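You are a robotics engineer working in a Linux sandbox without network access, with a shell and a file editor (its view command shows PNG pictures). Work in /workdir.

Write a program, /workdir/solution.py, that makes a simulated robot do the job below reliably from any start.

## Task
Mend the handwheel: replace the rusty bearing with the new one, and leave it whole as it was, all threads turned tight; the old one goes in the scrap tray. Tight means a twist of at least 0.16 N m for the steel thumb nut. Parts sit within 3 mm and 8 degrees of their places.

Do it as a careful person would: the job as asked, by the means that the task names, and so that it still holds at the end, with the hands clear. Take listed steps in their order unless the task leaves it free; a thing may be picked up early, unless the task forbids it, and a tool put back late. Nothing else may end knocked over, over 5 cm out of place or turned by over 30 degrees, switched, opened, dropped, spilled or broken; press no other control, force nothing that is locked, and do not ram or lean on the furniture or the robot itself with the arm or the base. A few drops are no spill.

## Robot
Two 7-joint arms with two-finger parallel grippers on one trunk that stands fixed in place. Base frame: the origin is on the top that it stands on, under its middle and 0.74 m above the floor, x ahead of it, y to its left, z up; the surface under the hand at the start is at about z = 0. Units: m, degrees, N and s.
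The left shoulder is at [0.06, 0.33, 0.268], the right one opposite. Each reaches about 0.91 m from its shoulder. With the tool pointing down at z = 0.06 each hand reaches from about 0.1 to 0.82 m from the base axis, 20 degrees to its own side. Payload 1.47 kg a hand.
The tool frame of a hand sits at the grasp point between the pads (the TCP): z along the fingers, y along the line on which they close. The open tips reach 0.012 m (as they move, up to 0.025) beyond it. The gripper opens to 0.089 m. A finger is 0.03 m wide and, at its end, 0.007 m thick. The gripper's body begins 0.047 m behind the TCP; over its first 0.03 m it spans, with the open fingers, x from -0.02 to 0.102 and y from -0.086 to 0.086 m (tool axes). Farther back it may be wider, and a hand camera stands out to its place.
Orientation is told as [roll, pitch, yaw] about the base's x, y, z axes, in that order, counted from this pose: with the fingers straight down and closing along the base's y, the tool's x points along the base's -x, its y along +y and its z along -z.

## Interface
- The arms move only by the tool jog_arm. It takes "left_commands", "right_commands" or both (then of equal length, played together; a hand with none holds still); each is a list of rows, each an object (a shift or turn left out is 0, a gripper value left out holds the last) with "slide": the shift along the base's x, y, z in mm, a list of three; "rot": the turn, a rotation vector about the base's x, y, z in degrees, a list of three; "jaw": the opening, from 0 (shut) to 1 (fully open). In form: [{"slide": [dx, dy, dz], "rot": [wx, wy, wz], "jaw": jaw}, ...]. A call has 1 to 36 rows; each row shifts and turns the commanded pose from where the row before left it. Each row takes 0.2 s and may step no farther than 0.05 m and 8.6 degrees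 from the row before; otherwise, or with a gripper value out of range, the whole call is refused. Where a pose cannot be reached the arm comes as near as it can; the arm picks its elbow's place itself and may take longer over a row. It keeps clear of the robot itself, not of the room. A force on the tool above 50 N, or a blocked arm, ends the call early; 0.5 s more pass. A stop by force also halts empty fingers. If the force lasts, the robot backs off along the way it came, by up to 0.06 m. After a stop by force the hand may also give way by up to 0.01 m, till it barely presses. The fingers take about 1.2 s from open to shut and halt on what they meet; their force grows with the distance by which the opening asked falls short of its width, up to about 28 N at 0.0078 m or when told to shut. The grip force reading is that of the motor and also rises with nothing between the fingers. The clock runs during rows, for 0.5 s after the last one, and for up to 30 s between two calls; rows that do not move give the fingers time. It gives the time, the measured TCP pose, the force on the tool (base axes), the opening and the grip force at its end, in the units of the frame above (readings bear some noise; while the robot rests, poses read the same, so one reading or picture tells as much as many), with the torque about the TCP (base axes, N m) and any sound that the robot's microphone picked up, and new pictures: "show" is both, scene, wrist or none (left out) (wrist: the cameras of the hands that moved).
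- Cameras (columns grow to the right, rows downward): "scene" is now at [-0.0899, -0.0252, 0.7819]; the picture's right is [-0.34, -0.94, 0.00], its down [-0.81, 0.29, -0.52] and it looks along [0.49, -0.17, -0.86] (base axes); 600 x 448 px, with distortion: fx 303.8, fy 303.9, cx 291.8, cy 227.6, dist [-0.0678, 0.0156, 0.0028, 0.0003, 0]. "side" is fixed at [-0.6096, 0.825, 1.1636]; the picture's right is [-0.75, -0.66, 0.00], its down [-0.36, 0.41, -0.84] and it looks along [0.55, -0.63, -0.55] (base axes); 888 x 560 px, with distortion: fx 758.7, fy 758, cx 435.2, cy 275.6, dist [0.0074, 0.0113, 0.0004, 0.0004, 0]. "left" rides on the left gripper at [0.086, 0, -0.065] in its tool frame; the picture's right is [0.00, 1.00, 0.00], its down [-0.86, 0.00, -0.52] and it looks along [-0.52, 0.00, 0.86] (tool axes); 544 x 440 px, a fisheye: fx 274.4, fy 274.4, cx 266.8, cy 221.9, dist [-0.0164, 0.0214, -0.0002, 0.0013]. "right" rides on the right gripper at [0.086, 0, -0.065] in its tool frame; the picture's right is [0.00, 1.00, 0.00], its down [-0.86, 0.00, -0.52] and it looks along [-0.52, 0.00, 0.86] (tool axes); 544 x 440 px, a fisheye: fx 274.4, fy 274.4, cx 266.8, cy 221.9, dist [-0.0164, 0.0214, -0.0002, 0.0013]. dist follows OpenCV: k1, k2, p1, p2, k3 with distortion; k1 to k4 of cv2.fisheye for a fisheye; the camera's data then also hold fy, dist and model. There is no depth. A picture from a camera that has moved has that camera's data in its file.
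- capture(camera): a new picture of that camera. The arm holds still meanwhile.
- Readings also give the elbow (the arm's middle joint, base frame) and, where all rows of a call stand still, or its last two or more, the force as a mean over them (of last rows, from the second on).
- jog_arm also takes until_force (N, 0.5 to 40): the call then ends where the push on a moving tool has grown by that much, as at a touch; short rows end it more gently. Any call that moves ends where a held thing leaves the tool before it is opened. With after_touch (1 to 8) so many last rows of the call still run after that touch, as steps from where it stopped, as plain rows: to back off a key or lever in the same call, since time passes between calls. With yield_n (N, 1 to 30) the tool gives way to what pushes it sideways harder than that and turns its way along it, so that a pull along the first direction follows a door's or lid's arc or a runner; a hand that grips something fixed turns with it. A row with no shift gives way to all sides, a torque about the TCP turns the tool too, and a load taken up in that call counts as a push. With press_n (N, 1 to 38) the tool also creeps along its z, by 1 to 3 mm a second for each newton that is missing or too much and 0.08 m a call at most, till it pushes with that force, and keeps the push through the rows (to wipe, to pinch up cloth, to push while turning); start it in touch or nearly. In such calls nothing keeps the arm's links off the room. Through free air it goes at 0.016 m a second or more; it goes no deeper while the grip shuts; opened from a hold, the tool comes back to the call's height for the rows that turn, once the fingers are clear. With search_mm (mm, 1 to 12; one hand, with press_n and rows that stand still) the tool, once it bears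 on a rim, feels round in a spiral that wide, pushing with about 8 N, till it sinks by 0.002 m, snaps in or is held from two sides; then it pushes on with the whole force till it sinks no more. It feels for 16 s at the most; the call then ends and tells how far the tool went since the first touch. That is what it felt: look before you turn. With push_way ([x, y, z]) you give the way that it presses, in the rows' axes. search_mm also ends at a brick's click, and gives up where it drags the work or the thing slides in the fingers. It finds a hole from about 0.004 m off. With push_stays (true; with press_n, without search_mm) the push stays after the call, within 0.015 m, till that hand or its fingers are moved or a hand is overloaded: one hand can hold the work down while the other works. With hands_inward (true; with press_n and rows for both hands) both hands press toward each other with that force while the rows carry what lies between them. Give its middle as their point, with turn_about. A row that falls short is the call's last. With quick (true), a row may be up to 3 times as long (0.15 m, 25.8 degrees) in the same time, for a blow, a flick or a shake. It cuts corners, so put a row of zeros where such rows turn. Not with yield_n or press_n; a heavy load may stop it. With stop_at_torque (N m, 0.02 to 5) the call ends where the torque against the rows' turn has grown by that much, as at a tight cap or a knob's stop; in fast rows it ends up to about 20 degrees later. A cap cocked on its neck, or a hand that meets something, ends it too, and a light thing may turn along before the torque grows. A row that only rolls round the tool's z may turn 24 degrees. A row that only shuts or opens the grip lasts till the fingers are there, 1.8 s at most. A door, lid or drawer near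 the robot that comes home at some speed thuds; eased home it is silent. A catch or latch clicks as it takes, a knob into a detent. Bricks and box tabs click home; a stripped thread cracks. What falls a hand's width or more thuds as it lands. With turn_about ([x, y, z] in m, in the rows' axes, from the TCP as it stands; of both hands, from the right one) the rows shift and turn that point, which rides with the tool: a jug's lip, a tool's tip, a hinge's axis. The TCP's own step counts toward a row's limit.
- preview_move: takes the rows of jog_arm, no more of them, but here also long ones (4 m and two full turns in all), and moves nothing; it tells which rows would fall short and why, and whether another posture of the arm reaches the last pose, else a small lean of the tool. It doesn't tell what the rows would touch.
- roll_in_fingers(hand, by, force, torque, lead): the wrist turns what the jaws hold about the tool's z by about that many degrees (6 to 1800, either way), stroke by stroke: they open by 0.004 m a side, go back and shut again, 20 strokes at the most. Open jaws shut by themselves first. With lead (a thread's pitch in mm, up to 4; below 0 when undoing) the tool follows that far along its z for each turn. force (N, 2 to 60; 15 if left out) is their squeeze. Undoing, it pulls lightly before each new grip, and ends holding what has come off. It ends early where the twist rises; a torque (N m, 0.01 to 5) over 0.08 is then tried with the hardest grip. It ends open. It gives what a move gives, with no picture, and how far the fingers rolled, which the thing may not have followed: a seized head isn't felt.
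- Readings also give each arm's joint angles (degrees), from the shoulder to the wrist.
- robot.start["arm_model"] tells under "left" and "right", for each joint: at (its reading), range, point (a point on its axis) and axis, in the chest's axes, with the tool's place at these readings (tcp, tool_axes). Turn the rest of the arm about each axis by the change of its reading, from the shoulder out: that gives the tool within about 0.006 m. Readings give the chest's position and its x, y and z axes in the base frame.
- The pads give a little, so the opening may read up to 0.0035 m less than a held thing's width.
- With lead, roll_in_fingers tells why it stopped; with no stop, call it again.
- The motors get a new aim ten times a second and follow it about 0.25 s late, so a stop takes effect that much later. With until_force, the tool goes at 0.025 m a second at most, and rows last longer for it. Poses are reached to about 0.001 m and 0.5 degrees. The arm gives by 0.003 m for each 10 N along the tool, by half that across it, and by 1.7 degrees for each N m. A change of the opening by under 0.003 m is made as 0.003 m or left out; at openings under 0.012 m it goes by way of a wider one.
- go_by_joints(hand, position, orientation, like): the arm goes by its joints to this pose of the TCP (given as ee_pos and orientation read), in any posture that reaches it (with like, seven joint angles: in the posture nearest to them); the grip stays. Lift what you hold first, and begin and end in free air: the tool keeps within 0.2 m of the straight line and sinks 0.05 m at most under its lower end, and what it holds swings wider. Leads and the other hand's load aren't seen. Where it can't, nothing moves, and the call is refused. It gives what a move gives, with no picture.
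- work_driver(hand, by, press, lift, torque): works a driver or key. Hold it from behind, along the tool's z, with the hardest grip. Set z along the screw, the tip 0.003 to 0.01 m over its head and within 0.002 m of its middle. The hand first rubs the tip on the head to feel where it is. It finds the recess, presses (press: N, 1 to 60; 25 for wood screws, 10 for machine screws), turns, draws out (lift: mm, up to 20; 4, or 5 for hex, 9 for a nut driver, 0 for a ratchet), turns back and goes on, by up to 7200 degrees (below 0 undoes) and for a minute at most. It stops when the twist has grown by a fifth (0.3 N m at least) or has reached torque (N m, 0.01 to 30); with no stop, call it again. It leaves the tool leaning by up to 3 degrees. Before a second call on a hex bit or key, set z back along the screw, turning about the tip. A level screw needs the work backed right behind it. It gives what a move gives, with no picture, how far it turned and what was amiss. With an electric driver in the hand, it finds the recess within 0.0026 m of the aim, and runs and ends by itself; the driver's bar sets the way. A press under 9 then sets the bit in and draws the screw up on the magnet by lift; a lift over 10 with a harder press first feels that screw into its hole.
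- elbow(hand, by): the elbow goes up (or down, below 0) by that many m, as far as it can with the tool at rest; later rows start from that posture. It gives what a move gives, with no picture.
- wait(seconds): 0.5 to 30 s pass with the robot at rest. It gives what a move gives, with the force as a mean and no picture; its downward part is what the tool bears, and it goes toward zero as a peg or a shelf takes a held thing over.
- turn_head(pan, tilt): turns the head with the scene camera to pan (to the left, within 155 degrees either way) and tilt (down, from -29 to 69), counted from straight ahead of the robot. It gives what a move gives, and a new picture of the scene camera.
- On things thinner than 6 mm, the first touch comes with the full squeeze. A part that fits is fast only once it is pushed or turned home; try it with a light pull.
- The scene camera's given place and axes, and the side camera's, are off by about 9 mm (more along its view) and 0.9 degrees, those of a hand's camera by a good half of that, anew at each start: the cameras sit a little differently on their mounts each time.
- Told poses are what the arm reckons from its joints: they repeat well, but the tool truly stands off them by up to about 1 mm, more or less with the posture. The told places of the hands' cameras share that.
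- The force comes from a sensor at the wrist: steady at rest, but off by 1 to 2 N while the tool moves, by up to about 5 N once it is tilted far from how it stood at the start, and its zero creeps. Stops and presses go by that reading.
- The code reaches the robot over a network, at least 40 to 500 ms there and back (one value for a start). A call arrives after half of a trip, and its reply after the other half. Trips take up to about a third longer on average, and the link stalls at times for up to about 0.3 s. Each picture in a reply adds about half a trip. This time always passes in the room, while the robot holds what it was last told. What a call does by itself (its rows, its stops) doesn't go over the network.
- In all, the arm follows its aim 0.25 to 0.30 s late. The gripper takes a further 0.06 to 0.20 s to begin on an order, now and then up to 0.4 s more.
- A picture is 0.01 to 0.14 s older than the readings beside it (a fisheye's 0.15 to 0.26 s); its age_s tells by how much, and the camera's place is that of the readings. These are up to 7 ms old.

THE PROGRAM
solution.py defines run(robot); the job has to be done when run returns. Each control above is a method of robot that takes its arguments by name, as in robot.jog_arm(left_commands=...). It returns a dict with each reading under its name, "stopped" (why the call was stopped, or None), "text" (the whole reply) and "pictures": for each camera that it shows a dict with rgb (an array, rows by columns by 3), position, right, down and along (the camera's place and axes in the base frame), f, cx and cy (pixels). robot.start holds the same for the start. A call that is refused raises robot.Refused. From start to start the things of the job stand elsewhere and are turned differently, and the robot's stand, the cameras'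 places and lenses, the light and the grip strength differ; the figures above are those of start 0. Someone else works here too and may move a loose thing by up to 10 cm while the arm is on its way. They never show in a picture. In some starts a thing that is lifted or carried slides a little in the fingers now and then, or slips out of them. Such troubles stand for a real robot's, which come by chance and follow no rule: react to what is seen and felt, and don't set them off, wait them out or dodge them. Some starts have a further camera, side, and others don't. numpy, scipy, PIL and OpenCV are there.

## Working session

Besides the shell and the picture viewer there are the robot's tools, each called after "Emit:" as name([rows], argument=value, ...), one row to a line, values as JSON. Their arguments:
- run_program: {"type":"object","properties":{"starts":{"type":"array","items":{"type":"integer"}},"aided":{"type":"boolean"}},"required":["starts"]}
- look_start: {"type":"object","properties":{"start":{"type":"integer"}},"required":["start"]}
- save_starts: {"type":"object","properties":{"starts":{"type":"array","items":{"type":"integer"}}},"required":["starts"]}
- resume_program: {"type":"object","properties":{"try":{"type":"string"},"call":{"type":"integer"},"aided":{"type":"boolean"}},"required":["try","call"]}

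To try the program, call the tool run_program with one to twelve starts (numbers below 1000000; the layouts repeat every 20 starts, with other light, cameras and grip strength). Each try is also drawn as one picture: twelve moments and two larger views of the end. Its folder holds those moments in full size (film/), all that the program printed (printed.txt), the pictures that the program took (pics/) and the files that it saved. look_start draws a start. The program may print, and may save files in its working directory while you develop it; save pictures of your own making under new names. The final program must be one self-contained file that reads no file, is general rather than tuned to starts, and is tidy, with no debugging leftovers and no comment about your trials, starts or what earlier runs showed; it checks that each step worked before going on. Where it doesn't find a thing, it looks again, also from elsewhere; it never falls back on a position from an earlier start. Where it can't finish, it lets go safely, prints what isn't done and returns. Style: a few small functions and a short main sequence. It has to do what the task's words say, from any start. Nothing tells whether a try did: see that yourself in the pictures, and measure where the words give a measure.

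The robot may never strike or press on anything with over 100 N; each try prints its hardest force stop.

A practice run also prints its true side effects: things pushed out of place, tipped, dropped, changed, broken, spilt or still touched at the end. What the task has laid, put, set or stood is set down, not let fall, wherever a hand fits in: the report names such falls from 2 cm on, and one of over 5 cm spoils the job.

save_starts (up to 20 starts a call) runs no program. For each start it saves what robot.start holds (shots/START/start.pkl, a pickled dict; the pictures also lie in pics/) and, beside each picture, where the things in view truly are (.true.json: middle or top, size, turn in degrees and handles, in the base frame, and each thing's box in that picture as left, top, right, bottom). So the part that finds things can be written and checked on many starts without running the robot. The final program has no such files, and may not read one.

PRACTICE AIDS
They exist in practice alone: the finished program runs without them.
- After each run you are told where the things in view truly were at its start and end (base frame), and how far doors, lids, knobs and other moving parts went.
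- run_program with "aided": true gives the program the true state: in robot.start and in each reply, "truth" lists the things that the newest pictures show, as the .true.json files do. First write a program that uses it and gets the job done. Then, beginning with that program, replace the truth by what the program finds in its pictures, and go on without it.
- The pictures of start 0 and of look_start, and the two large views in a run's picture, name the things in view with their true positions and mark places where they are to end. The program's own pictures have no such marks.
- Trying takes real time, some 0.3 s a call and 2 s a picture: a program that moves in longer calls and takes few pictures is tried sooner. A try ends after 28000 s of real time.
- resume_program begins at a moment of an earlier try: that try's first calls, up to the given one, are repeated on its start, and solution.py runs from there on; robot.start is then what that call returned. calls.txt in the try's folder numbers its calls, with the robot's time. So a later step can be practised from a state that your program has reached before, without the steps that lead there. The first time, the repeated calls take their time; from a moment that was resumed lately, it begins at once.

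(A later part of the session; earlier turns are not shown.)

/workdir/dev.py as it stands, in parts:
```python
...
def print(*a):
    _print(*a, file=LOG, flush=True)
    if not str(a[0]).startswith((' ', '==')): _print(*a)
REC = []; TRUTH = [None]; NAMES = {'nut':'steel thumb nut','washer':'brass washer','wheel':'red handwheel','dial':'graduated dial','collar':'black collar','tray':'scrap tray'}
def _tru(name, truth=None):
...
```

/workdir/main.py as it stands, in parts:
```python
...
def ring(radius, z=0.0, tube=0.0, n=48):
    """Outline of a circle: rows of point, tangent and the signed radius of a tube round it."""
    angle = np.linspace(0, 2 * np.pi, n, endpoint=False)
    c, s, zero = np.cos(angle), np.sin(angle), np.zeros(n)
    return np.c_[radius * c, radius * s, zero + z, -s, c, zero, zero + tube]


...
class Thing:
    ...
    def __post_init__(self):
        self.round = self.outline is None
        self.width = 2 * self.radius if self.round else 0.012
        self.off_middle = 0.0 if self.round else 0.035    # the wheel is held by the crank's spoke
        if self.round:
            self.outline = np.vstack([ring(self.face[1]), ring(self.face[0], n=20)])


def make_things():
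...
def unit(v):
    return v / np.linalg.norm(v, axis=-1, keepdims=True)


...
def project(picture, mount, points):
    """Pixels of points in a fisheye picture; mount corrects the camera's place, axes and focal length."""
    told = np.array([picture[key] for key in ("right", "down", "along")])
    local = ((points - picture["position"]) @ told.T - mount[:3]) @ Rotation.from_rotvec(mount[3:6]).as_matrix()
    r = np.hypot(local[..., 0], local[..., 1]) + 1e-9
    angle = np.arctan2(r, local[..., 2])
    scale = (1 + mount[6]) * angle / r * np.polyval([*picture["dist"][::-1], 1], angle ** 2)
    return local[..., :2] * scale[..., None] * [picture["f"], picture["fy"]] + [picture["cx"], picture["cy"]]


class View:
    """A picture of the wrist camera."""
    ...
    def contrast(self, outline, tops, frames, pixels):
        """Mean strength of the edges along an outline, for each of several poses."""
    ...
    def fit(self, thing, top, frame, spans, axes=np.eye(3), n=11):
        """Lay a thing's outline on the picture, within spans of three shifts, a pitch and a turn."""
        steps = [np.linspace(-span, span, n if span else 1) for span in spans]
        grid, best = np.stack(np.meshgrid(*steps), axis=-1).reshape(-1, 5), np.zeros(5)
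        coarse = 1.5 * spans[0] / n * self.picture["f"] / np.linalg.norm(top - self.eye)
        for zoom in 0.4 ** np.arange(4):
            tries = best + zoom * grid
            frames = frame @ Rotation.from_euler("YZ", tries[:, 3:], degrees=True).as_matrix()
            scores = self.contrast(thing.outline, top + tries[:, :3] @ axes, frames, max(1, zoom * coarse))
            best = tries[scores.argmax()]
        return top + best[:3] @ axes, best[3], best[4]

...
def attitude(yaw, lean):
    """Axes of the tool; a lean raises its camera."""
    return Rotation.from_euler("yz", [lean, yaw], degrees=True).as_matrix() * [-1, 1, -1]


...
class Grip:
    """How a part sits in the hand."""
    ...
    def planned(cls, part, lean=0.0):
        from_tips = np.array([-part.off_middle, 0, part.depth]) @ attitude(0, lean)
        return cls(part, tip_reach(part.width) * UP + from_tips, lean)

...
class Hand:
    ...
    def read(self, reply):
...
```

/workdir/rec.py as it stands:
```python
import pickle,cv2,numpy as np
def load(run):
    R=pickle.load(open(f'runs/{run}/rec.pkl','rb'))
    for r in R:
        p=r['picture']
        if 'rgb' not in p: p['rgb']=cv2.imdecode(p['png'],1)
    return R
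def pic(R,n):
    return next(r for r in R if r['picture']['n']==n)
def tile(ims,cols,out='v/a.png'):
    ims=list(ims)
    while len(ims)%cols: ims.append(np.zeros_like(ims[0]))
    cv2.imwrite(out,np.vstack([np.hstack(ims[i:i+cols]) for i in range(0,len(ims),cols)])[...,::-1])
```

View /workdir/runs/012_start16/film.png

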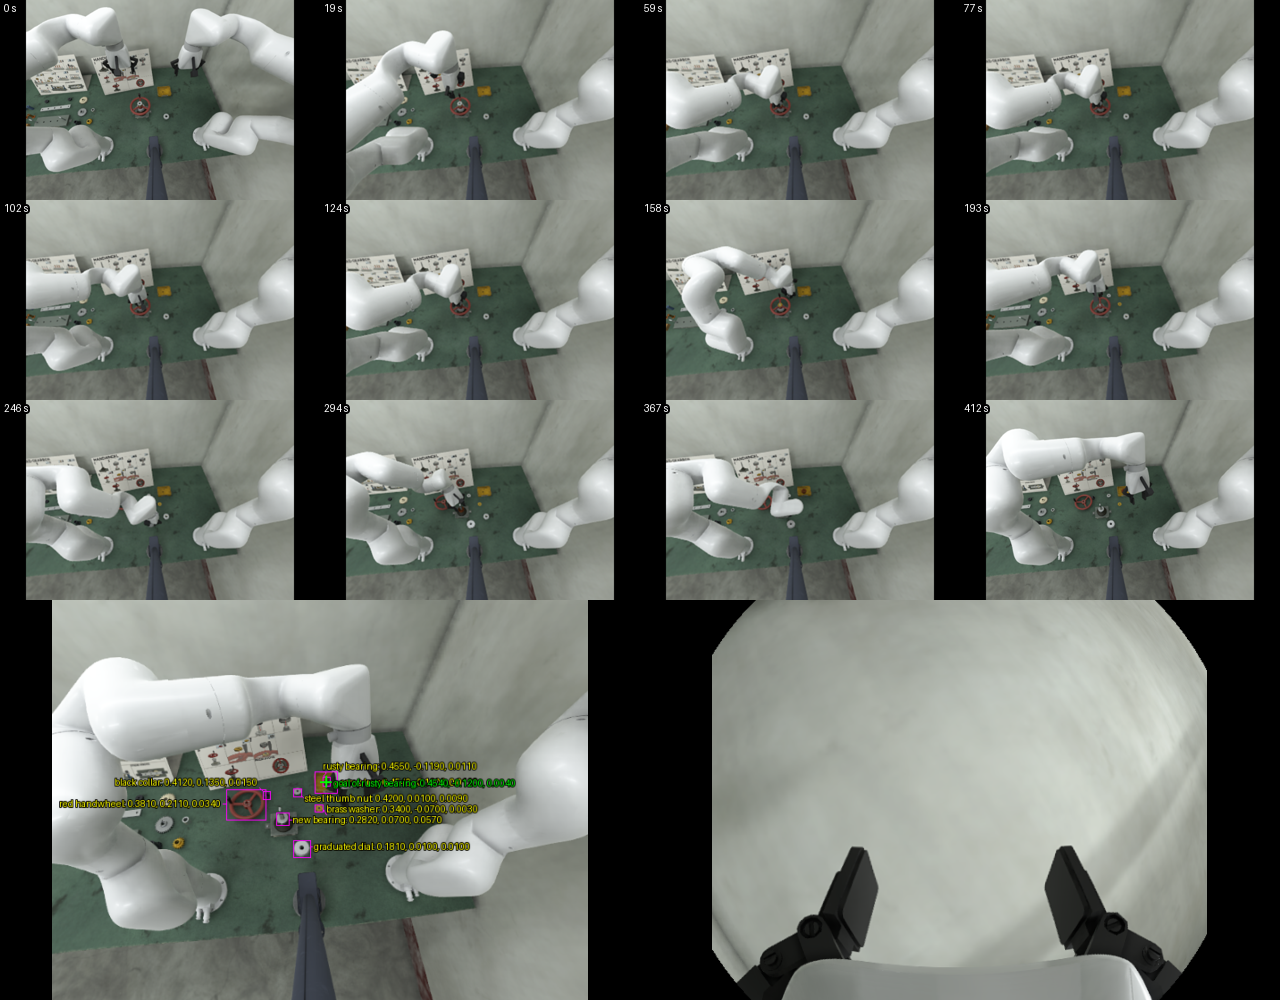

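```bash
cd /workdir && cat > lg.sh <<'E'
#!/bin/bash
# lg.sh run from-pattern nlines
grep -A${3:-30} ${4:+-B$4} -m${5:-1} -e "$2" runs/$1/log.txt | sed 's/ J\[[^]]*\]//; s/stopped in row \([0-9]*\) (left hand): /S\1 /; s/; the commanded pose now lies.*//; s/until_force/uf/' | cut -c1-${W:-200}
E
chmod +x lg.sh; ./lg.sh 012_start18 'fingers missed' 22 14; grep -c SLID runs/012_*/log.txt; grep -h SLID runs/012_*/log.txt | cut -c1-200
```

```text
  #268 537s jog18 uf=7 p[0.2668, -0.1306, 0.1262] o[0.1, -0.2, 0.0] F[1.1, 0.1, -2.6] Mz-0.01 g0.0120 S18 TOUCH
  #269 538s jog1  jaw0.024 p[0.2667, -0.1306, 0.1261] o[0.1, -0.2, 0.0] F[1.0, -0.2, -0.3] Mz0.00 g0.0244 
  #270 540s jog4  p[0.2666, -0.1305, 0.21] o[0.1, -0.2, 0.0] F[1.1, -0.1, -0.3] Mz-0.01 g0.0244 
== reach washer 
  #271 542s jog1  jaw0.046 p[0.2666, -0.1306, 0.2097] o[0.1, -0.2, 0.0] F[1.1, -0.3, -0.2] Mz-0.01 g0.0464 
 PLAN washer [0.2003 0.0295 0.005 ] yaw 40 swing -75 0.3s
  #273 544s jog7  p[0.1998, 0.029, 0.2096] o[0.0, -0.3, 40.1] F[1.1, -0.3, -0.2] Mz-0.01 g0.0464 
 LOCATE washer #274 [0.2003 0.0295 0.005 ] -> (array([0.2005, 0.0293, 0.005 ]), 4.1, 0.99) TRUE [0.2, 0.03, 0.003] yaw -86.0 tilt 0 z [0.0, 0.005]
  #275 547s jog6  p[0.2002, 0.0299, 0.066] o[0.1, 0.1, 40.0] F[1.2, -0.5, -0.2] Mz0.00 g0.0464 
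 LOCATE washer #276 [0.2005 0.0293 0.005 ] -> (array([0.2006, 0.0296, 0.005 ]), 4.1, 0.94) TRUE [0.2, 0.03, 0.003] yaw -86.0 tilt 0 z [0.0, 0.005]
  #277 549s jog2  p[0.2002, 0.0295, 0.0416] o[0.1, 0.1, 40.0] F[1.1, -0.5, 0.0] Mz0.00 g0.0464 
  #278 550s jog2 uf=5 p[0.2015, 0.0299, 0.0323] o[0.0, 0.1, 40.0] F[0.9, -0.3, -0.1] Mz0.00 g0.0464 
  #279 552s jog3 uf=4 p[0.2, 0.0294, 0.0256] o[0.1, 0.1, 40.0] F[1.1, -0.4, 0.0] Mz0.00 g0.0464 
  #280 554s jog1  jaw0.000 p[0.2003, 0.0295, 0.0256] o[0.1, 0.1, 40.0] F[1.1, -0.5, -0.1] Mz-0.01 g0.0000 
the fingers missed the washer
  #281 555s jog1  jaw0.046 p[0.2004, 0.0295, 0.0255] o[0.1, 0.1, 40.0] F[0.9, -0.3, 0.1] Mz0.00 g0.0456 
== recover washer
  #282 558s jog8  p[0.2002, 0.03, 0.2097] o[0.0, 0.1, 40.0] F[1.3, -0.4, -0.1] Mz-0.01 g0.0456 
  #283 560s jog7  p[0.2316, -0.1315, 0.2096] o[-0.2, 0.2, 20.3] F[1.2, -0.3, -0.2] Mz0.00 g0.0456 
 LOCATE washer #284 [ 0.2316 -0.1304  0.127 ] -> None TRUE [0.253, 0.103, 0.003] yaw -86.0 tilt 0 z [0.0, 0.005]
== search washer
  #285 563s jog5  p[0.2319, -0.1307, 0.3108] o[0.0, -0.1, 20.3] F[1.2, -0.3, -0.3] Mz0.00 g0.0456 
  #286 565s jog6  p[0.2994, -0.0004, 0.3106] o[0.1, 25.2, 36.1] F[0.7, -0.6, 0.2] Mz-0.06 g0.0456 
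 LOCATE washer #287 [0.255 0.1   0.005] -> (array([0.2539, 0.1017, 0.005 ]), 4.1, 0.93) TRUE [0.253, 0.103, 0.003] yaw -86.0 tilt 0 z [0.0, 0.005]
== reach washer 
  #288 566s jog1  jaw0.046 p[0.2994, -0.0004, 0.3105] o[0.2, 25.1, 36.1] F[0.6, -0.4, 0.2] Mz-0.05 g0.0456 
 PLAN washer [0.2539 0.1017 0.005 ] yaw 130 swing 0 0.4s
  #290 570s jog14  p[0.2543, 0.1031, 0.3107] o[0.1, 0.1, 130.3] F[1.1, -0.4, 0.1] Mz0.00 g0.0456 
 LOCATE washer #291 [0.2539 0.1017 0.005 ] -> (array([0.2532, 0.1021, 0.005 ]), 4.1, 0.99) TRUE [0.253, 0.103, 0.003] yaw -86.0 tilt 0 z [0.0, 0.005]
  #292 574s jog10  p[0.2533, 0.1019, 0.0655] o[0.1, 0.1, 130.3] F[1.1, -0.2, -0.2] Mz-0.01 g0.0456 
 LOCATE washer #293 [0.2532 0.1021 0.005 ] -> (array([0.2532, 0.1025, 0.005 ]), 4.1, 1.0) TRUE [0.253, 0.103, 0.003] yaw -86.0 tilt 0 z [0.0, 0.005]
  #294 576s jog2  p[0.2533, 0.1023, 0.0416] o[-0.4, -0.2, 130.3] F[1.2, -0.2, 0.0] Mz0.00 g0.0456 
  #295 577s jog2 uf=5 p[0.2525, 0.102, 0.0323] o[-0.4, -0.1, 130.3] F[1.2, -0.1, -0.1] Mz-0.01 g0.0456 
  #296 579s jog3 uf=4 p[0.2531, 0.1029, 0.0256] o[-0.4, -0.1, 130.3] F[1.1, -0.4, 0.0] Mz0.00 g0.0456 
  #297 580s jog1  jaw0.000 p[0.2531, 0.1029, 0.0258] o[-0.4, -0.1, 130.3] F[1.0, -0.3, 0.5] Mz0.00 g0.0296 
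== lift washer
  #298 583s jog8  p[0.2538, 0.1034, 0.2097] o[-0.1, -0.2, 130.3] F[1.1, -0.3, -0.4] Mz-0.01 g0.0296 
runs/012_start0/log.txt:4
runs/012_start12/log.txt:0
runs/012_start16/log.txt:1
runs/012_start18/log.txt:4
runs/012_start3/log.txt:4
runs/012_start5/log.txt:1
 GRIP collar #144 point [-0.5 -0.  17.5] fit [-3.5 -0.1 20. ] -4.3 SLID lean -0.2 -> 4.1 top [ 0.3384 -0.2274  0.1892] TRUE [0.341, -0.23, 0.186] yaw -90.0 tilt 0 z [0.18, 0.192]
 GRIP collar #208 point [ 0.2  0.  16.9] fit [-2.5 -0.1 19. ] -4.2 SLID lean 0.1 -> 4.3 top [ 0.28   -0.1277  0.1912] TRUE [0.281, -0.13, 0.187] yaw -89.0 tilt 0 z [0.181, 0.193]
 GRIP collar #222 point [-2.5 -0.  19. ] fit [-1.3  0.1 24.8] -5.4 SLID lean 4.3 -> 9.7 top [ 0.2818 -0.1318  0.1849] TRUE [0.282, -0.131, 0.188] yaw -80.0 tilt 3 z [0.182, 0.195]
 GRIP collar #224 point [-1.3  0.  24.8] fit [-4.3 -0.3 27.6] -5.8 SLID lean 9.7 -> 15.5 top [ 0.2805 -0.1285  0.159 ] TRUE [0.281, -0.13, 0.166] yaw -80.0 tilt 1 z [0.159, 0.172]
 GRIP wheel #111 point [34.6 -0.  13.6] fit [35.9 -0.3 17. ] -4.8 SLID lean 0.1 -> 4.9 top [0.3802 0.209  0.1933] TRUE [0.38, 0.209, 0.211] yaw -6.0 tilt 4 z [0.172, 0.25]
 GRIP rusty bearing #167 point [ 2.4 -0.  18.7] fit [ 1.8 -0.2 17.7] 0.0 SLID lean 30.3 -> 30.3 top [ 0.3596 -0.1912  0.1957] TRUE [0.36, -0.191, 0.188] yaw 137.0 tilt 0 z [0.181, 0.195]
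 GRIP collar #222 point [ 0.6 -0.  18.2] fit [ 3.3  0.4 25.7] 3.1 SLID lean -0.2 -> -3.3 top [ 0.2302 -0.1324  0.1838] TRUE [0.233, -0.13, 0.185] yaw -74.0 tilt 0 z [0.179, 0.191]
 GRIP collar #224 point [ 3.3  0.  25.7] fit [-0.7  0.  33.9] 9.0 SLID lean -3.3 -> -12.3 top [ 0.2347 -0.1268  0.154 ] TRUE [0.234, -0.128, 0.164] yaw -75.0 tilt 3 z [0.156, 0.171]
 GRIP nut #323 point [ 0.1  0.  13.8] fit [-1.2  0.2 15.2] -3.4 SLID lean 0.0 -> 3.4 top [ 0.2312 -0.1322  0.1948] TRUE [0.232, -0.131, 0.187] yaw -65.0 tilt 0 z [0.179, 0.196]
 GRIP nut #79 point [ 0.1  0.  14.2] fit [-1.1  0.  14. ] -0.9 SLID lean -0.1 -> 0.8 top [ 0.2803 -0.0494  0.196 ] TRUE [0.28, -0.05, 0.187] yaw 151.0 tilt 0 z [0.179, 0.196]
 GRIP washer #96 point [-0.6 -0.  21. ] fit [-2.6  0.5 22.8] -4.2 SLID lean 0.0 -> 4.2 top [ 0.3014 -0.1287  0.1873] TRUE [0.3, -0.13, 0.186] yaw 138.0 tilt 0 z [0.184, 0.189]
 GRIP collar #204 point [ 0.4 -0.  17.2] fit [-1.6  0.3 19.1] -3.2 SLID lean -0.2 -> 3.0 top [0.2314 0.1215 0.1904] TRUE [0.233, 0.12, 0.186] yaw -90.0 tilt 0 z [0.18, 0.193]
 GRIP nut #287 point [-0.1 -0.  14.2] fit [-0.6  0.2 14.2] -3.2 SLID lean 0.0 -> 3.2 top [0.2313 0.1192 0.1957] TRUE [0.231, 0.119, 0.187] yaw -46.0 tilt 0 z [0.179, 0.196]
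 GRIP collar #228 point [ 0.2 -0.  17.2] fit [-2.2 -0.3 18.4] -2.5 SLID lean -0.2 -> 2.3 top [ 0.2316 -0.0276  0.1914] TRUE [0.232, -0.03, 0.187] yaw -91.0 tilt 0 z [0.181, 0.193]
```

```bash
cd /workdir && ./lg.sh 012_start0 'GRIP collar #222' 10 12; ./lg.sh 012_start18 'GRIP collar #222' 12 10;  cat > t7.py <<'E'
from rec import *
from main import *
import sys
T={t.name:t for t in make_things()}
ims=[]
for a in sys.argv[1:]:
  run,ns=a.split(':'); R=load(run)
  for n in map(int,ns.split(',')):
    r=next(r for r in R if r['kind']=='grip' and r['picture']['n']==n)
    th=T[r['name']]; p=r['picture']
    c=project(p,r['mount'],r['place']+r['axes']@Grip.planned(th,th.lean).point); k=2.6 if th.radius<0.02 else 1.8 if th.radius<0.04 else 0.7
    M=np.array([[k,0,135-k*c[0]],[0,k,135-k*c[1]]]); im=cv2.warpAffine(p['rgb'],M,(270,270),flags=cv2.INTER_CUBIC)
    im=(255*(im/255.)**0.6).astype(np.uint8)
    for (pt,lean),col in (r['before'],(255,0,0)),(r['after'],(0,255,0)):
      top=r['place']+r['axes']@pt; fr=r['axes']@attitude(0,lean).T
      for q in project(p,r['mount'],top+th.outline[:,:3]@fr.T): cv2.circle(im,tuple(np.round((M@[*q,1])*8).astype(int)),6,col,-1,cv2.LINE_AA,3)
    ims.append(im)
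tile(ims,6)
E
python3 t7.py 012_start0:144,208,222,224 012_start18:222,224,323 012_start3:96,204,287 012_start16:183,111
```

```text
  #211 368s jog2  p[0.2825, -0.1313, 0.1748] o[-0.2, 4.5, 115.8] F[0.2, 0.3, -0.6] Mz0.01 g0.0300 
  #212 371s jog29 uf=7 p[0.2825, -0.132, 0.1484] o[-0.2, 4.4, 115.8] F[-0.6, 1.0, 0.2] Mz0.02 g0.0296 S12 TOUCH
  #213 374s jog3 press_n=8 search_mm=4 p[0.2816, -0.13, 0.138] o[-0.3, 4.7, 115.8] F[0.5, -0.1, 0.4] Mz0.02 g0.0296 the left tool went since the first touch: [-0.0003, 0.0016, -0.0074] S3 it sank and 
  #214 375s jog16 uf=7 p[0.2816, -0.1301, 0.1375] o[-0.3, 4.7, 115.8] F[0.4, -0.5, -0.3] Mz0.03 g0.0296 S3 TOUCH
  #215 381s jog3 press_n=8 search_mm=4 p[0.2814, -0.1298, 0.127] o[-0.3, 4.8, 115.8] F[0.3, -0.1, -0.4] Mz0.03 g0.0292 the left tool went since the first touch: [-0.0001, 0.0004, -0.0103] S3 it sank a
  #216 383s jog13 uf=7 p[0.2814, -0.1299, 0.1216] o[-0.2, 4.8, 115.8] F[-0.1, 0.1, 0.7] Mz0.02 g0.0292 S5 TOUCH
  #217 387s jog3 press_n=8 search_mm=4 p[0.2815, -0.1301, 0.1136] o[-0.3, 5.2, 115.8] F[0.1, -0.1, 0.8] Mz0.02 g0.0292 the left tool went since the first touch: [0.0, 0.0001, -0.0081] S3 it sank and b
  #218 388s jog8 uf=7 p[0.2815, -0.13, 0.1133] o[-0.2, 5.2, 115.9] F[0.0, 0.0, 0.1] Mz0.02 g0.0292 S3 TOUCH
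  #219 394s jog3 press_n=8 search_mm=4 p[0.2814, -0.1297, 0.1067] o[-0.2, 5.5, 115.8] F[0.4, -1.0, -1.6] Mz0.01 g0.0292 the left tool went since the first touch: [0.0, 0.0004, -0.0066] S3 it sank and 
== lift collar
  #220 398s jog15 uf=12 p[0.2811, -0.1312, 0.1829] o[-0.2, 5.4, 115.8] F[0.0, -0.1, -0.7] Mz0.01 g0.0292 
  #221 399s jog2  p[0.2814, -0.1308, 0.2097] o[0.1, 5.5, 115.8] F[0.3, -0.1, -0.7] Mz0.01 g0.0292 
 GRIP collar #222 point [-2.5 -0.  19. ] fit [-1.3  0.1 24.8] -5.4 SLID lean 4.3 -> 9.7 top [ 0.2818 -0.1318  0.1849] TRUE [0.282, -0.131, 0.188] yaw -80.0 tilt 3 z [0.182, 0.195]
  #223 402s jog2  p[0.2803, -0.128, 0.1869] o[0.1, 9.8, 115.8] F[0.2, 0.2, -0.6] Mz0.01 g0.0292 
 GRIP collar #224 point [-1.3  0.  24.8] fit [-4.3 -0.3 27.6] -5.8 SLID lean 9.7 -> 15.5 top [ 0.2805 -0.1285  0.159 ] TRUE [0.281, -0.13, 0.166] yaw -80.0 tilt 1 z [0.159, 0.172]
  #225 404s jog2  p[0.2797, -0.1267, 0.1834] o[-0.2, 15.3, 115.8] F[0.1, 0.0, -0.6] Mz0.02 g0.0292 
  #226 408s jog29 uf=7 p[0.2797, -0.1266, 0.1437] o[-0.2, 15.3, 115.8] F[-0.4, 0.3, 0.3] Mz0.01 g0.0292 S17 TOUCH
  #227 414s jog3 press_n=8 search_mm=4 p[0.2799, -0.126, 0.1116] o[0.2, 15.3, 116.0] F[0.5, -0.8, 0.6] Mz0.00 g0.0292 the left tool went since the first touch: [-0.0003, 0.0001, -0.0092] S3 it sank an
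  #228 415s jog5 uf=7 p[0.2799, -0.1263, 0.1094] o[0.2, 15.2, 115.9] F[1.6, -2.9, -2.4] Mz0.00 g0.0289 S3 TOUCH
  #229 419s jog3 press_n=8 search_mm=4 p[0.2801, -0.1262, 0.0918] o[0.2, 14.9, 115.9] F[0.4, -1.0, 0.9] Mz0.02 g0.0289 the left tool went since the first touch: [0.0002, -0.0002, -0.0172] S3 it sank a
  #230 420s jog3 uf=7 p[0.2799, -0.1267, 0.0972] o[0.2, 14.7, 115.9] F[-0.8, 2.1, -1.5] Mz0.00 g0.0289 
  #231 422s jog1  jaw0.042 p[0.2806, -0.1277, 0.0981] o[0.2, 14.7, 115.9] F[0.4, -0.2, -0.3] Mz0.00 g0.0425 
  #232 423s jog5  p[0.2804, -0.1271, 0.2109] o[0.2, 14.9, 116.0] F[0.3, -0.2, -0.2] Mz0.00 g0.0425 
== mount collar
  #213 preview left hand would fall short: row 2, 3, 4, 5, 6, 7, 8, 9 (row 2: the arm would meet the other arm; short by 0.008 m and 4.0 degrees; another posture of the arm reaches the last pose)
  #214 preview left hand would fall short: row 2, 3, 4, 5, 6, 7 (row 2: the arm would meet the other arm; short by 0.014 m and 5.0 degrees; another posture of the arm reaches the last pose)
  #215 preview left hand would fall short: row 2, 3, 4, 5, 6, 7, 8, 9, 10, 11 (row 2: the arm would meet the other arm; short by 0.005 m and 3.0 degrees; another posture of the arm reaches the last po
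  #216 preview left hand would fall short: row 2, 3, 4, 5 (row 2: the arm would meet the other arm; short by 0.027 m and 7.0 degrees; another posture of the arm reaches the last pose)
  #217 preview left hand would fall short: row 2, 3, 4, 5, 6, 7, 8, 9, 10, 11, 12, 13 (row 2: the arm would meet the other arm; short by 0.004 m and 3.0 degrees; another posture of the arm reaches the
  #218 preview left hand would fall short: row 2, 3, 4, 5, 6, 7, 8, 9, 10, 11, 12, 13, 14 (row 2: the arm would meet the other arm; short by 0.004 m and 3.0 degrees; another posture of the arm reaches
  #219 preview left hand would fall short: row 2, 3, 4 (row 2: the arm would meet the other arm; short by 0.034 m and 4.0 degrees; another posture of the arm reaches the last pose)
 PLAN collar [ 0.2316 -0.1304  0.076 ] yaw 50 swing -60 4.3s
  #221 428s jog5  p[0.2323, -0.13, 0.2096] o[0.2, -0.1, 50.7] F[0.8, -0.6, -0.7] Mz-0.01 g0.0300 
 GRIP collar #222 point [ 0.6 -0.  18.2] fit [ 3.3  0.4 25.7] 3.1 SLID lean -0.2 -> -3.3 top [ 0.2302 -0.1324  0.1838] TRUE [0.233, -0.13, 0.185] yaw -74.0 tilt 0 z [0.179, 0.191]
  #223 431s jog2  p[0.233, -0.1289, 0.1878] o[0.0, -3.3, 50.5] F[0.7, -0.4, -0.6] Mz0.00 g0.0300 
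 GRIP collar #224 point [ 3.3  0.  25.7] fit [-0.7  0.  33.9] 9.0 SLID lean -3.3 -> -12.3 top [ 0.2347 -0.1268  0.154 ] TRUE [0.234, -0.128, 0.164] yaw -75.0 tilt 3 z [0.156, 0.171]
  #225 435s jog3  p[0.2265, -0.1363, 0.1891] o[-0.2, -12.4, 50.6] F[1.0, -0.3, -1.1] Mz0.02 g0.0300 
  #226 440s jog29 uf=7 p[0.228, -0.1342, 0.1363] o[-0.1, -12.8, 50.8] F[3.4, 1.3, 0.6] Mz0.03 g0.0300 S20 TOUCH
  #227 448s jog3 press_n=8 search_mm=4 p[0.2294, -0.1329, 0.0936] o[-0.6, -10.6, 50.9] F[1.1, 0.2, 0.8] Mz0.03 g0.0296 the left tool went since the first touch: [0.0011, 0.0015, -0.0424] S3 it sank an
  #228 450s jog4 uf=7 p[0.2288, -0.1333, 0.103] o[-0.5, -10.9, 51.1] F[3.6, 3.0, -2.2] Mz0.02 g0.0296 
  #229 452s jog1  jaw0.042 p[0.2288, -0.1333, 0.1031] o[-0.5, -10.9, 51.1] F[1.0, -0.3, -0.4] Mz0.02 g0.0420 
  #230 454s jog5  p[0.2271, -0.1355, 0.2112] o[0.0, -10.6, 50.9] F[1.1, -0.1, -0.8] Mz0.02 g0.0420 
== reach dial 
  #231 456s jog1  jaw0.074 p[0.227, -0.1355, 0.211] o[0.0, -10.6, 50.8] F[1.1, -0.1, -0.6] Mz0.02 g0.0740 
 PLAN dial [ 0.1201 -0.0707  0.02  ] yaw 114 swing 15 0.3s
  #233 459s jog9  p[0.1198, -0.0709, 0.2105] o[-0.2, 0.0, 113.6] F[0.9, -0.3, -0.1] Mz-0.01 g0.0740 
```

View /workdir/v/a.png

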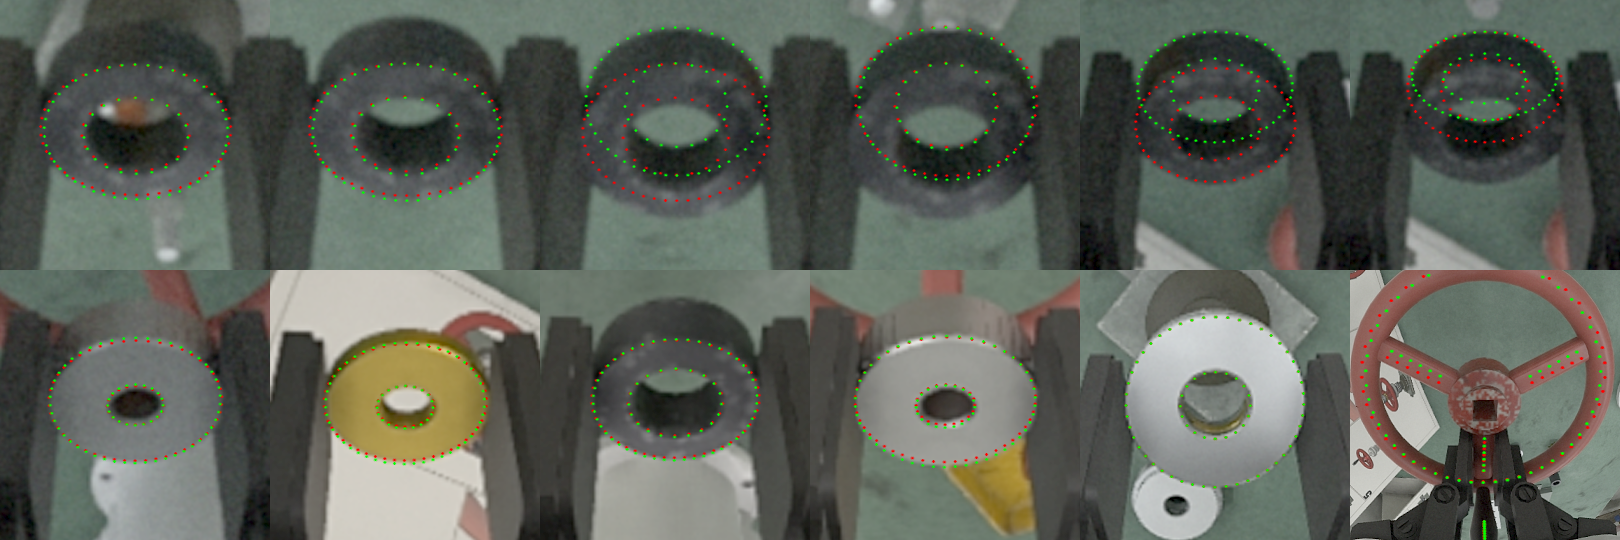

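```bash
cd /workdir && grep -h 'PLAN' runs/012_start18/log.txt | cut -c1-80 | paste - - ; grep -c preview runs/012_*/log.txt; grep -h 'elb' runs/012_*/log.txt | cut -c1-200 | head -8; grep -B1 -h 'elb' runs/012_start3/log.txt | cut -c1-150 | head -12; grep -h -A14 '== start_nut' runs/012_start3/log.txt | sed 's/ J\[[^]]*\]//' | cut -c1-190; tail -22 runs/012_start3/log.txt | sed 's/ J\[[^]]*\]//' | cut -c1-170
```

```text
 PLAN nut [ 0.2316 -0.1304  0.145 ] yaw 0 swing -110 0.6s	 PLAN nut [0.28   0.03   0.0175] yaw 126 swing 0 1.6s
 PLAN washer [ 0.2316 -0.1304  0.127 ] yaw 155 swing 45 0.3s	 PLAN washer [0.2   0.03  0.005] yaw 160 swing 45 1.3s
 PLAN wheel [ 0.2316 -0.1304  0.1128] yaw -0 swing -111 0.4s	 PLAN wheel [0.32   0.15   0.0168] yaw 250 swing 105 1.4s
 PLAN dial [ 0.2316 -0.1304  0.096 ] yaw 110 swing 0 0.3s	 PLAN dial [ 0.12 -0.07  0.02] yaw 114 swing 15 1.0s
 PLAN collar [ 0.2316 -0.1304  0.076 ] yaw 110 swing 0 0.3s	 PLAN collar [ 0.12  -0.15   0.012] yaw 127 swing 30 1.8s
 PLAN rusty bearing [ 0.2316 -0.1304  0.064 ] yaw 185 swing 75 3.9s	 PLAN rusty bearing [ 0.3057 -0.2621  0.024 ] yaw 53 swing -60 1.1s
 PLAN rusty bearing [ 0.3101 -0.2609  0.018 ] yaw 68 swing -45 3.0s	 PLAN new bearing [ 0.3238 -0.0612  0.014 ] yaw 49 swing -75 0.4s
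 PLAN new bearing [ 0.2316 -0.1304  0.064 ] yaw 20 swing -90 0.6s	 PLAN collar [ 0.1205 -0.15    0.012 ] yaw 52 swing -45 2.7s
 PLAN collar [ 0.2316 -0.1304  0.076 ] yaw 50 swing -60 4.3s	 PLAN dial [ 0.1201 -0.0707  0.02  ] yaw 114 swing 15 0.3s
 PLAN dial [ 0.2316 -0.1304  0.096 ] yaw 111 swing 0 0.4s	 PLAN wheel [0.3204 0.1488 0.0168] yaw 251 swing 105 0.3s
 PLAN wheel [ 0.2316 -0.1304  0.1128] yaw 0 swing -110 0.4s	 PLAN washer [0.2003 0.0295 0.005 ] yaw 40 swing -75 0.3s
 PLAN washer [0.2539 0.1017 0.005 ] yaw 130 swing 0 0.4s	 PLAN washer [ 0.2316 -0.1304  0.127 ] yaw 155 swing 45 0.5s
 PLAN nut [0.2804 0.0297 0.0175] yaw 126 swing 0 0.4s	
runs/012_start0/log.txt:6
runs/012_start12/log.txt:0
runs/012_start16/log.txt:0
runs/012_start18/log.txt:21
runs/012_start3/log.txt:1
runs/012_start5/log.txt:0
  #110 203s elb0 by=0.2 p[0.116, -0.0942, 0.2099] o[-0.2, 0.0, 97.1] F[0.2, -0.1, -3.3] Mz0.00 g0.0118 J[47, -8, 35, 127, 5, 60, -5] left hand out of reach, approached as far as the arm can: row 1
  #152 283s elb0 by=0.2 p[0.2924, -0.125, 0.21] o[-0.2, 30.1, 25.7] F[0.2, -0.3, 0.1] Mz0.00 g0.0581 J[16, 16, 38, 107, 21, 67, -110] left hand out of reach, approached as far as the arm can: row 1
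  #177 322s elb0 by=0.2 p[0.22, -0.34, 0.2107] o[-0.4, 30.2, 27.1] F[0.0, 0.0, 0.3] Mz0.02 g0.0581 J[60, 45, 13, 61, 22, 72, -90] left hand out of reach, approached as far as the arm can: row 1
  #94 176s elb0 by=0.2 p[0.3406, -0.0703, 0.2096] o[0.3, -0.4, 140.0] F[-0.5, 0.0, -0.8] Mz0.01 g0.0291 J[20, 6, 35, 114, -3, 61, 18] left hand out of reach, approached as far as the arm can: row 1
  #119 226s elb0 by=0.2 p[0.2823, 0.0709, 0.2095] o[0.2, 0.0, 130.6] F[-0.1, 0.1, -0.3] Mz0.00 g0.0742 J[28, -26, 20, 143, 10, 61, -8] left hand out of reach, approached as far as the arm can: row 1
  #128 242s elb0 by=0.2 p[0.1803, 0.01, 0.2098] o[0.0, -0.1, 155.5] F[0.1, -0.2, -2.3] Mz0.01 g0.0570 J[41, -27, 26, 143, 13, 62, 34] left hand out of reach, approached as far as the arm can: row 1
  #182 338s elb0 by=0.2 p[0.2732, 0.0622, 0.2096] o[-0.2, 29.7, -139.7] F[-0.3, 0.3, -0.7] Mz-0.03 g0.0419 J[36, -20, 31, 140, -20, 66, 114] left hand out of reach, approached as far as the arm can: r
  #24 56s elb0 by=0.2 p[0.2317, -0.1305, 0.2103] o[0.0, 0.0, 0.7] F[0.1, 0.2, -0.1] Mz0.00 g0.0480 J[40, 6, 30, 114, -3, 61, -107] left hand out of reach, approached as far as the arm can: row 1
  #77 182s jog22  p[0.2802, -0.0504, 0.2103] o[0.2, 0.2, 74.9] F[-0.5, 0.1, -0.7] Mz0.01 g0.0308 J[28, -5, 31, 125, 4, 60, -48] 
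  #78 183s elb0 by=0.2 p[0.2801, -0.0504, 0.21] o[0.2, 0.2, 75.0] F[-0.5, -0.1, -0.6] Mz0.02 g0.0308 J[28, -5, 31, 125, 3, 60, -48] left hand out of r
--
  #94 217s jog18  p[0.2989, -0.1301, 0.2101] o[-0.4, 0.0, 27.8] F[-0.1, 0.1, -0.2] Mz0.00 g0.0296 J[33, 11, 32, 108, -7, 62, -85] 
  #95 219s elb0 by=0.2 p[0.299, -0.1298, 0.2101] o[-0.4, 0.0, 27.8] F[-0.2, 0.1, -0.5] Mz0.00 g0.0296 J[33, 11, 32, 108, -7, 62, -85] left hand out of
--
  #119 277s jog12  p[0.2315, 0.1202, 0.2099] o[0.3, 0.0, 129.2] F[-0.4, 0.3, 0.2] Mz0.02 g0.0736 J[4, -52, 38, 152, 31, 75, -30] 
  #120 279s elb0 by=0.2 p[0.2314, 0.1202, 0.2099] o[0.4, 0.1, 129.3] F[-0.4, -0.1, 0.1] Mz0.03 g0.0736 J[41, -41, 8, 154, 6, 66, -6] left hand out of 
--
  #152 354s jog11  p[0.2425, 0.125, 0.2099] o[0.2, 30.3, 24.2] F[-0.3, 0.1, 0.0] Mz0.08 g0.0576 J[72, -32, -39, 146, 8, 75, -119] 
  #153 355s elb0 by=0.2 p[0.2425, 0.125, 0.2099] o[0.1, 30.2, 24.2] F[-0.7, 0.3, 0.0] Mz0.10 g0.0576 J[49, -26, -18, 145, 18, 77, -129] left hand out 
== start_nut nut
  #286 629s jog22  p[0.2316, 0.1197, 0.2099] o[0.1, -0.1, -120.8] F[0.0, 0.3, -0.1] Mz0.04 g0.0308 
 GRIP nut #287 point [-0.1 -0.  14.2] fit [-0.6  0.2 14.2] -3.2 SLID lean 0.0 -> 3.2 top [0.2313 0.1192 0.1957] TRUE [0.231, 0.119, 0.187] yaw -46.0 tilt 0 z [0.179, 0.196]
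  #288 633s jog2  p[0.2321, 0.12, 0.1818] o[0.0, 3.4, -120.9] F[-0.7, 0.5, -0.3] Mz0.03 g0.0308 
 GRIP nut #289 point [-0.6  0.  14.2] fit [-0.5  0.1 14.3] -0.4  lean 3.2 -> 3.2 top [0.2322 0.1202 0.1676] TRUE [0.233, 0.121, 0.159] yaw -45.0 tilt 3 z [0.149, 0.169]
  #290 637s jog2  p[0.2323, 0.1198, 0.1754] o[0.0, 3.3, -120.4] F[-0.3, 0.2, -0.1] Mz0.03 g0.0308 
  #291 639s jog5 until_force=3 p[0.2318, 0.1194, 0.167] o[-0.1, 3.4, -120.4] F[0.7, -1.3, -2.1] Mz0.03 g0.0308 stopped in row 5 (left hand): TOUCH; the commanded pose now lies on the row's l
  #292 643s jog17 stop_at_torque=0.1 p[0.2326, 0.1202, 0.1662] o[0.0, 2.9, 19.6] F[-0.9, 4.1, 1.3] Mz0.07 g0.0308 
  #293 644s jog2  p[0.2325, 0.1202, 0.1662] o[0.0, 2.9, 19.7] F[1.6, 1.6, -5.8] Mz0.01 g0.0308 
  #294 646s jog1  p[0.2325, 0.1202, 0.1662] o[0.0, 2.9, 19.7] F[0.0, 4.0, -1.4] Mz0.04 g0.0308 
== tighten nut
  #295 650s jog12  jaw0.044 p[0.232, 0.1196, 0.1664] o[-0.1, 3.0, -120.7] F[-0.6, 0.3, 0.6] Mz0.04 g0.0445 
  #296 651s jog1  jaw0.000 p[0.2319, 0.1195, 0.1664] o[-0.2, 3.0, -120.8] F[-0.9, 0.4, 1.0] Mz0.04 g0.0316 
  #297 656s jog16 stop_at_torque=0.08 p[0.2327, 0.1201, 0.1655] o[0.0, 2.9, 19.5] F[-0.4, 5.0, 1.8] Mz0.08 g0.0316 
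  #298 660s jog12  jaw0.044 p[0.2325, 0.1198, 0.1658] o[-0.2, 3.1, -120.8] F[-0.4, 0.3, 0.1] Mz0.03 g0.0439 
  #310 700s jog12  jaw0.044 p[0.2324, 0.1195, 0.1625] o[-0.2, 2.9, -120.3] F[-0.2, 0.3, 0.2] Mz0.05 g0.0439 
  #311 702s jog1  jaw0.000 p[0.2321, 0.1196, 0.1624] o[-0.2, 2.9, -120.4] F[-1.4, 0.8, 0.3] Mz0.05 g0.0308 
  #312 706s jog16 stop_at_torque=0.08 p[0.2326, 0.1201, 0.1618] o[0.0, 2.8, 19.1] F[-0.9, 4.0, 1.6] Mz0.09 g0.0308 
  #313 710s jog13  jaw0.044 p[0.2328, 0.1193, 0.1616] o[-0.2, 3.0, -120.4] F[-0.3, 0.2, 0.2] Mz0.03 g0.0445 
  #314 712s jog1  jaw0.000 p[0.2323, 0.1195, 0.1616] o[-0.3, 3.0, -120.5] F[-2.7, 1.6, 0.5] Mz0.03 g0.0316 
  #315 716s jog16 stop_at_torque=0.08 p[0.2325, 0.1202, 0.1607] o[-0.1, 2.9, 19.6] F[-0.7, 0.8, 0.3] Mz0.04 g0.0316 
  #316 720s jog12  jaw0.044 p[0.2327, 0.1192, 0.1609] o[0.0, 3.0, -120.7] F[-0.3, 0.2, 0.2] Mz0.03 g0.0439 
  #317 722s jog1  jaw0.000 p[0.2322, 0.1199, 0.1609] o[-0.2, 3.0, -120.8] F[-2.6, 1.6, 1.0] Mz0.04 g0.0320 
  #318 726s jog16 stop_at_torque=0.08 p[0.2326, 0.12, 0.1599] o[-0.1, 3.0, 19.1] F[-0.3, 1.6, 0.7] Mz0.09 g0.0320 
  #319 730s jog13  jaw0.044 p[0.2322, 0.1196, 0.1599] o[-0.1, 3.0, -120.3] F[-0.4, 0.2, 0.6] Mz0.04 g0.0439 
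  #320 732s jog1  jaw0.000 p[0.2322, 0.1197, 0.1598] o[-0.1, 3.0, -120.4] F[-0.4, 0.2, 0.8] Mz0.04 g0.0308 
  #321 736s jog16 stop_at_torque=0.08 p[0.232, 0.1203, 0.1594] o[-0.3, 2.7, 75.9] F[0.2, 0.4, 0.4] Mz-0.10 g0.0308 stopped in row 14 (left hand): the torque grew by the a
  #322 739s jog8  jaw0.044 p[0.232, 0.1207, 0.159] o[-0.2, 2.6, -170.2] F[-0.7, 0.1, 0.2] Mz0.04 g0.0445 
  #323 740s jog1  jaw0.000 p[0.2321, 0.1201, 0.1593] o[-0.1, 2.6, -170.3] F[-0.6, 0.0, 0.3] Mz0.04 g0.0316 
  #324 742s jog2  p[0.2321, 0.1201, 0.1593] o[-0.1, 2.6, -173.7] F[0.1, 0.1, 0.5] Mz0.21 g0.0316 
  #325 743s jog2  p[0.2321, 0.1201, 0.1593] o[-0.1, 2.6, -177.5] F[-0.8, -0.5, 0.4] Mz0.27 g0.0316 
  #326 745s jog2  p[0.2321, 0.1201, 0.1592] o[-0.1, 2.6, 178.2] F[-0.6, -0.2, 0.7] Mz0.29 g0.0316 
  #327 746s jog2  p[0.2321, 0.1201, 0.1592] o[-0.1, 2.6, 174.4] F[-0.8, -0.2, 0.5] Mz0.32 g0.0316 
  #328 748s jog1  jaw0.044 p[0.2321, 0.1201, 0.1592] o[-0.1, 2.6, 173.9] F[-0.7, 0.3, 0.5] Mz0.03 g0.0439 
== finish
  #329 749s jog1  jaw0.056 p[0.2321, 0.1201, 0.1591] o[-0.1, 2.6, 173.9] F[-0.7, 0.3, 0.2] Mz0.03 g0.0560 
  #330 752s jog7  p[0.2318, 0.1199, 0.3104] o[-0.1, 2.6, 173.9] F[-0.8, 0.5, 0.2] Mz0.03 g0.0560 
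```

```bash
cd /workdir && python3 - <<'E'
from rec import *
from main import *
R=load('012_start3')+load('012_start16')
names=['steel thumb nut','graduated dial','new bearing','black collar','brass washer','red handwheel']
ims=[]
for nm in names:
    c=[]
    for r in R:
        if r['kind']!='look': continue
        p=r['picture']
        for t in p['truth'] or []:
            if t['name']==nm and 'centre' in t and t['centre'][2]<0.04:
                d=np.array(t['centre'])-p['position']; el=np.degrees(np.arctan2(-d[2],np.hypot(*d[:2])))
                px=project(p,r['mount'],np.array(t['centre']))
                if 50<px[0]<494 and 30<px[1]<250 : c.append((np.linalg.norm(d)*(1+el/40),el,np.linalg.norm(d),px,p,t))
    c.sort(key=lambda q:q[0]); c2=sorted([q for q in c if q[1]<40],key=lambda q:q[2])
    for q in c[:2]+c2[:1]+c[2:3]*(not c2):
        _,el,d,px,p,t=q; k=200/(t['size'][0]/d*274)
        M=np.array([[k,0,135-k*px[0]],[0,k,135-k*px[1]]]); im=cv2.warpAffine(p['rgb'],M,(270,270),flags=cv2.INTER_CUBIC)
        im=(255*(im/255.)**0.7).astype(np.uint8); cv2.putText(im,'%d deg %.2f'%(el,d),(3,15),0,0.5,(255,255,0)); ims.append(im)
tile(ims,6)
E
```

```text
(no output)
```

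View /workdir/v/a.png

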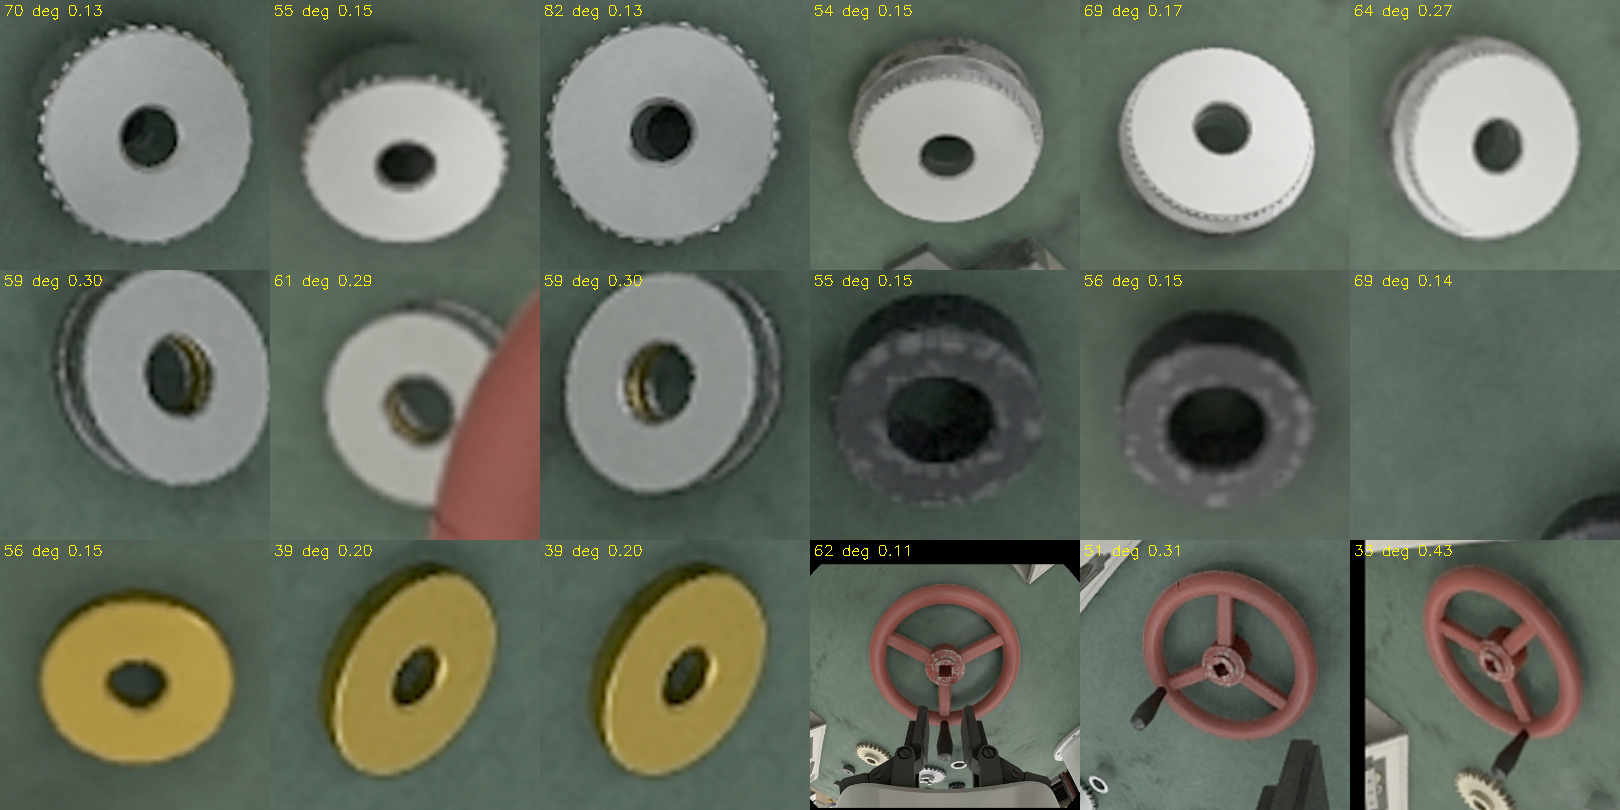

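```bash
cd /workdir && python3 - <<'E'
s=open('main.py').read()
def rep(a,b):
    global s
    assert s.count(a)==1,(s.count(a),a)
    s=s.replace(a,b)
rep('''        if self.round:
            self.outline = np.vstack([ring(self.face[1]), ring(self.face[0], n=20)])
''','''
    def edges(self, eye):
        """The edges that show from this place, given in the thing's own axes."""
        if not self.round:
            return self.outline
        bore = self.face[0] - 0.0005
        foot, hole = ring(self.radius, 0.0005 - self.height), ring(bore, -self.height, n=24)
        crossing = hole[:, :2] + (eye[:2] - hole[:, :2]) * self.height / (eye[2] + self.height)
        return np.vstack([ring(self.face[1]), ring(self.face[0], n=24), foot[foot[:, :2] @ eye[:2] > self.radius ** 2],
                          hole[np.linalg.norm(crossing, axis=1) < bore]])
''')
rep('''        for zoom in 0.4 ** np.arange(4):
''','''        outline = thing.edges((self.eye - top) @ frame)
        for zoom in 0.4 ** np.arange(4):
''')
rep('self.contrast(thing.outline, top + tries','self.contrast(outline, top + tries')
open('main.py','w').write(s)
E
cat > t9.py <<'E'
from rec import *
from main import *
import sys,main
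np.set_printoptions(precision=1,suppress=True,linewidth=200)
T={t.name:t for t in make_things()}
res={}
for run in sys.argv[1:]:
  first={}
  for r in load(run):
    if r['kind']!='grip': continue
    th=T[r['name']]; p=r['picture']; v=View(p,r['mount'])
    g=Grip.planned(th,th.lean if r['before'][1]>20 else 0); pt,lean=g.point,g.lean
    exp=r['place']+r['axes']@pt; fr=r['axes']@attitude(0,lean).T
    ray,side=unit(exp-v.eye),r['axes'][:,1]; ax=np.array([np.cross(ray,side),side,ray])
    top,pitch,_=v.fit(th,exp,fr,(0.006,0.0008,0.007,10,0),ax,n=9)
    t2,_,_=v.fit(th,exp,fr,(0.006,0.0008,0.007,0,0),ax,n=9)
    tr=[t for t in p['truth'] if t['name'].endswith(th.name.split()[-1]) and t['name'].startswith(th.name[:3] if 'bear' in th.name else '') and 'centre' in t][0]
    f2=fr@Rotation.from_euler('Y',pitch,degrees=True).as_matrix()
    mid=lambda t,f:(t+f[:,2]*(-th.height/2 if th.round else 0.0172)-tr['centre'])*1000
    res.setdefault(th.name,[]).append('%s#%d err%s tilt %.0f/%d  nopitch%s prior%s'%(run[-4:],p['n'],mid(top,f2),np.degrees(np.arccos(f2[2,2])),tr['tilt'],mid(t2,fr),mid(exp,fr)))
for k,v in res.items():
    print(k); print(*v,sep='\n')
E
python3 t9.py 012_start0 012_start18 012_start3 | cut -c1-100 | paste - - | column -t -s$'\t'
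```

```text
bash: column: command not found
```

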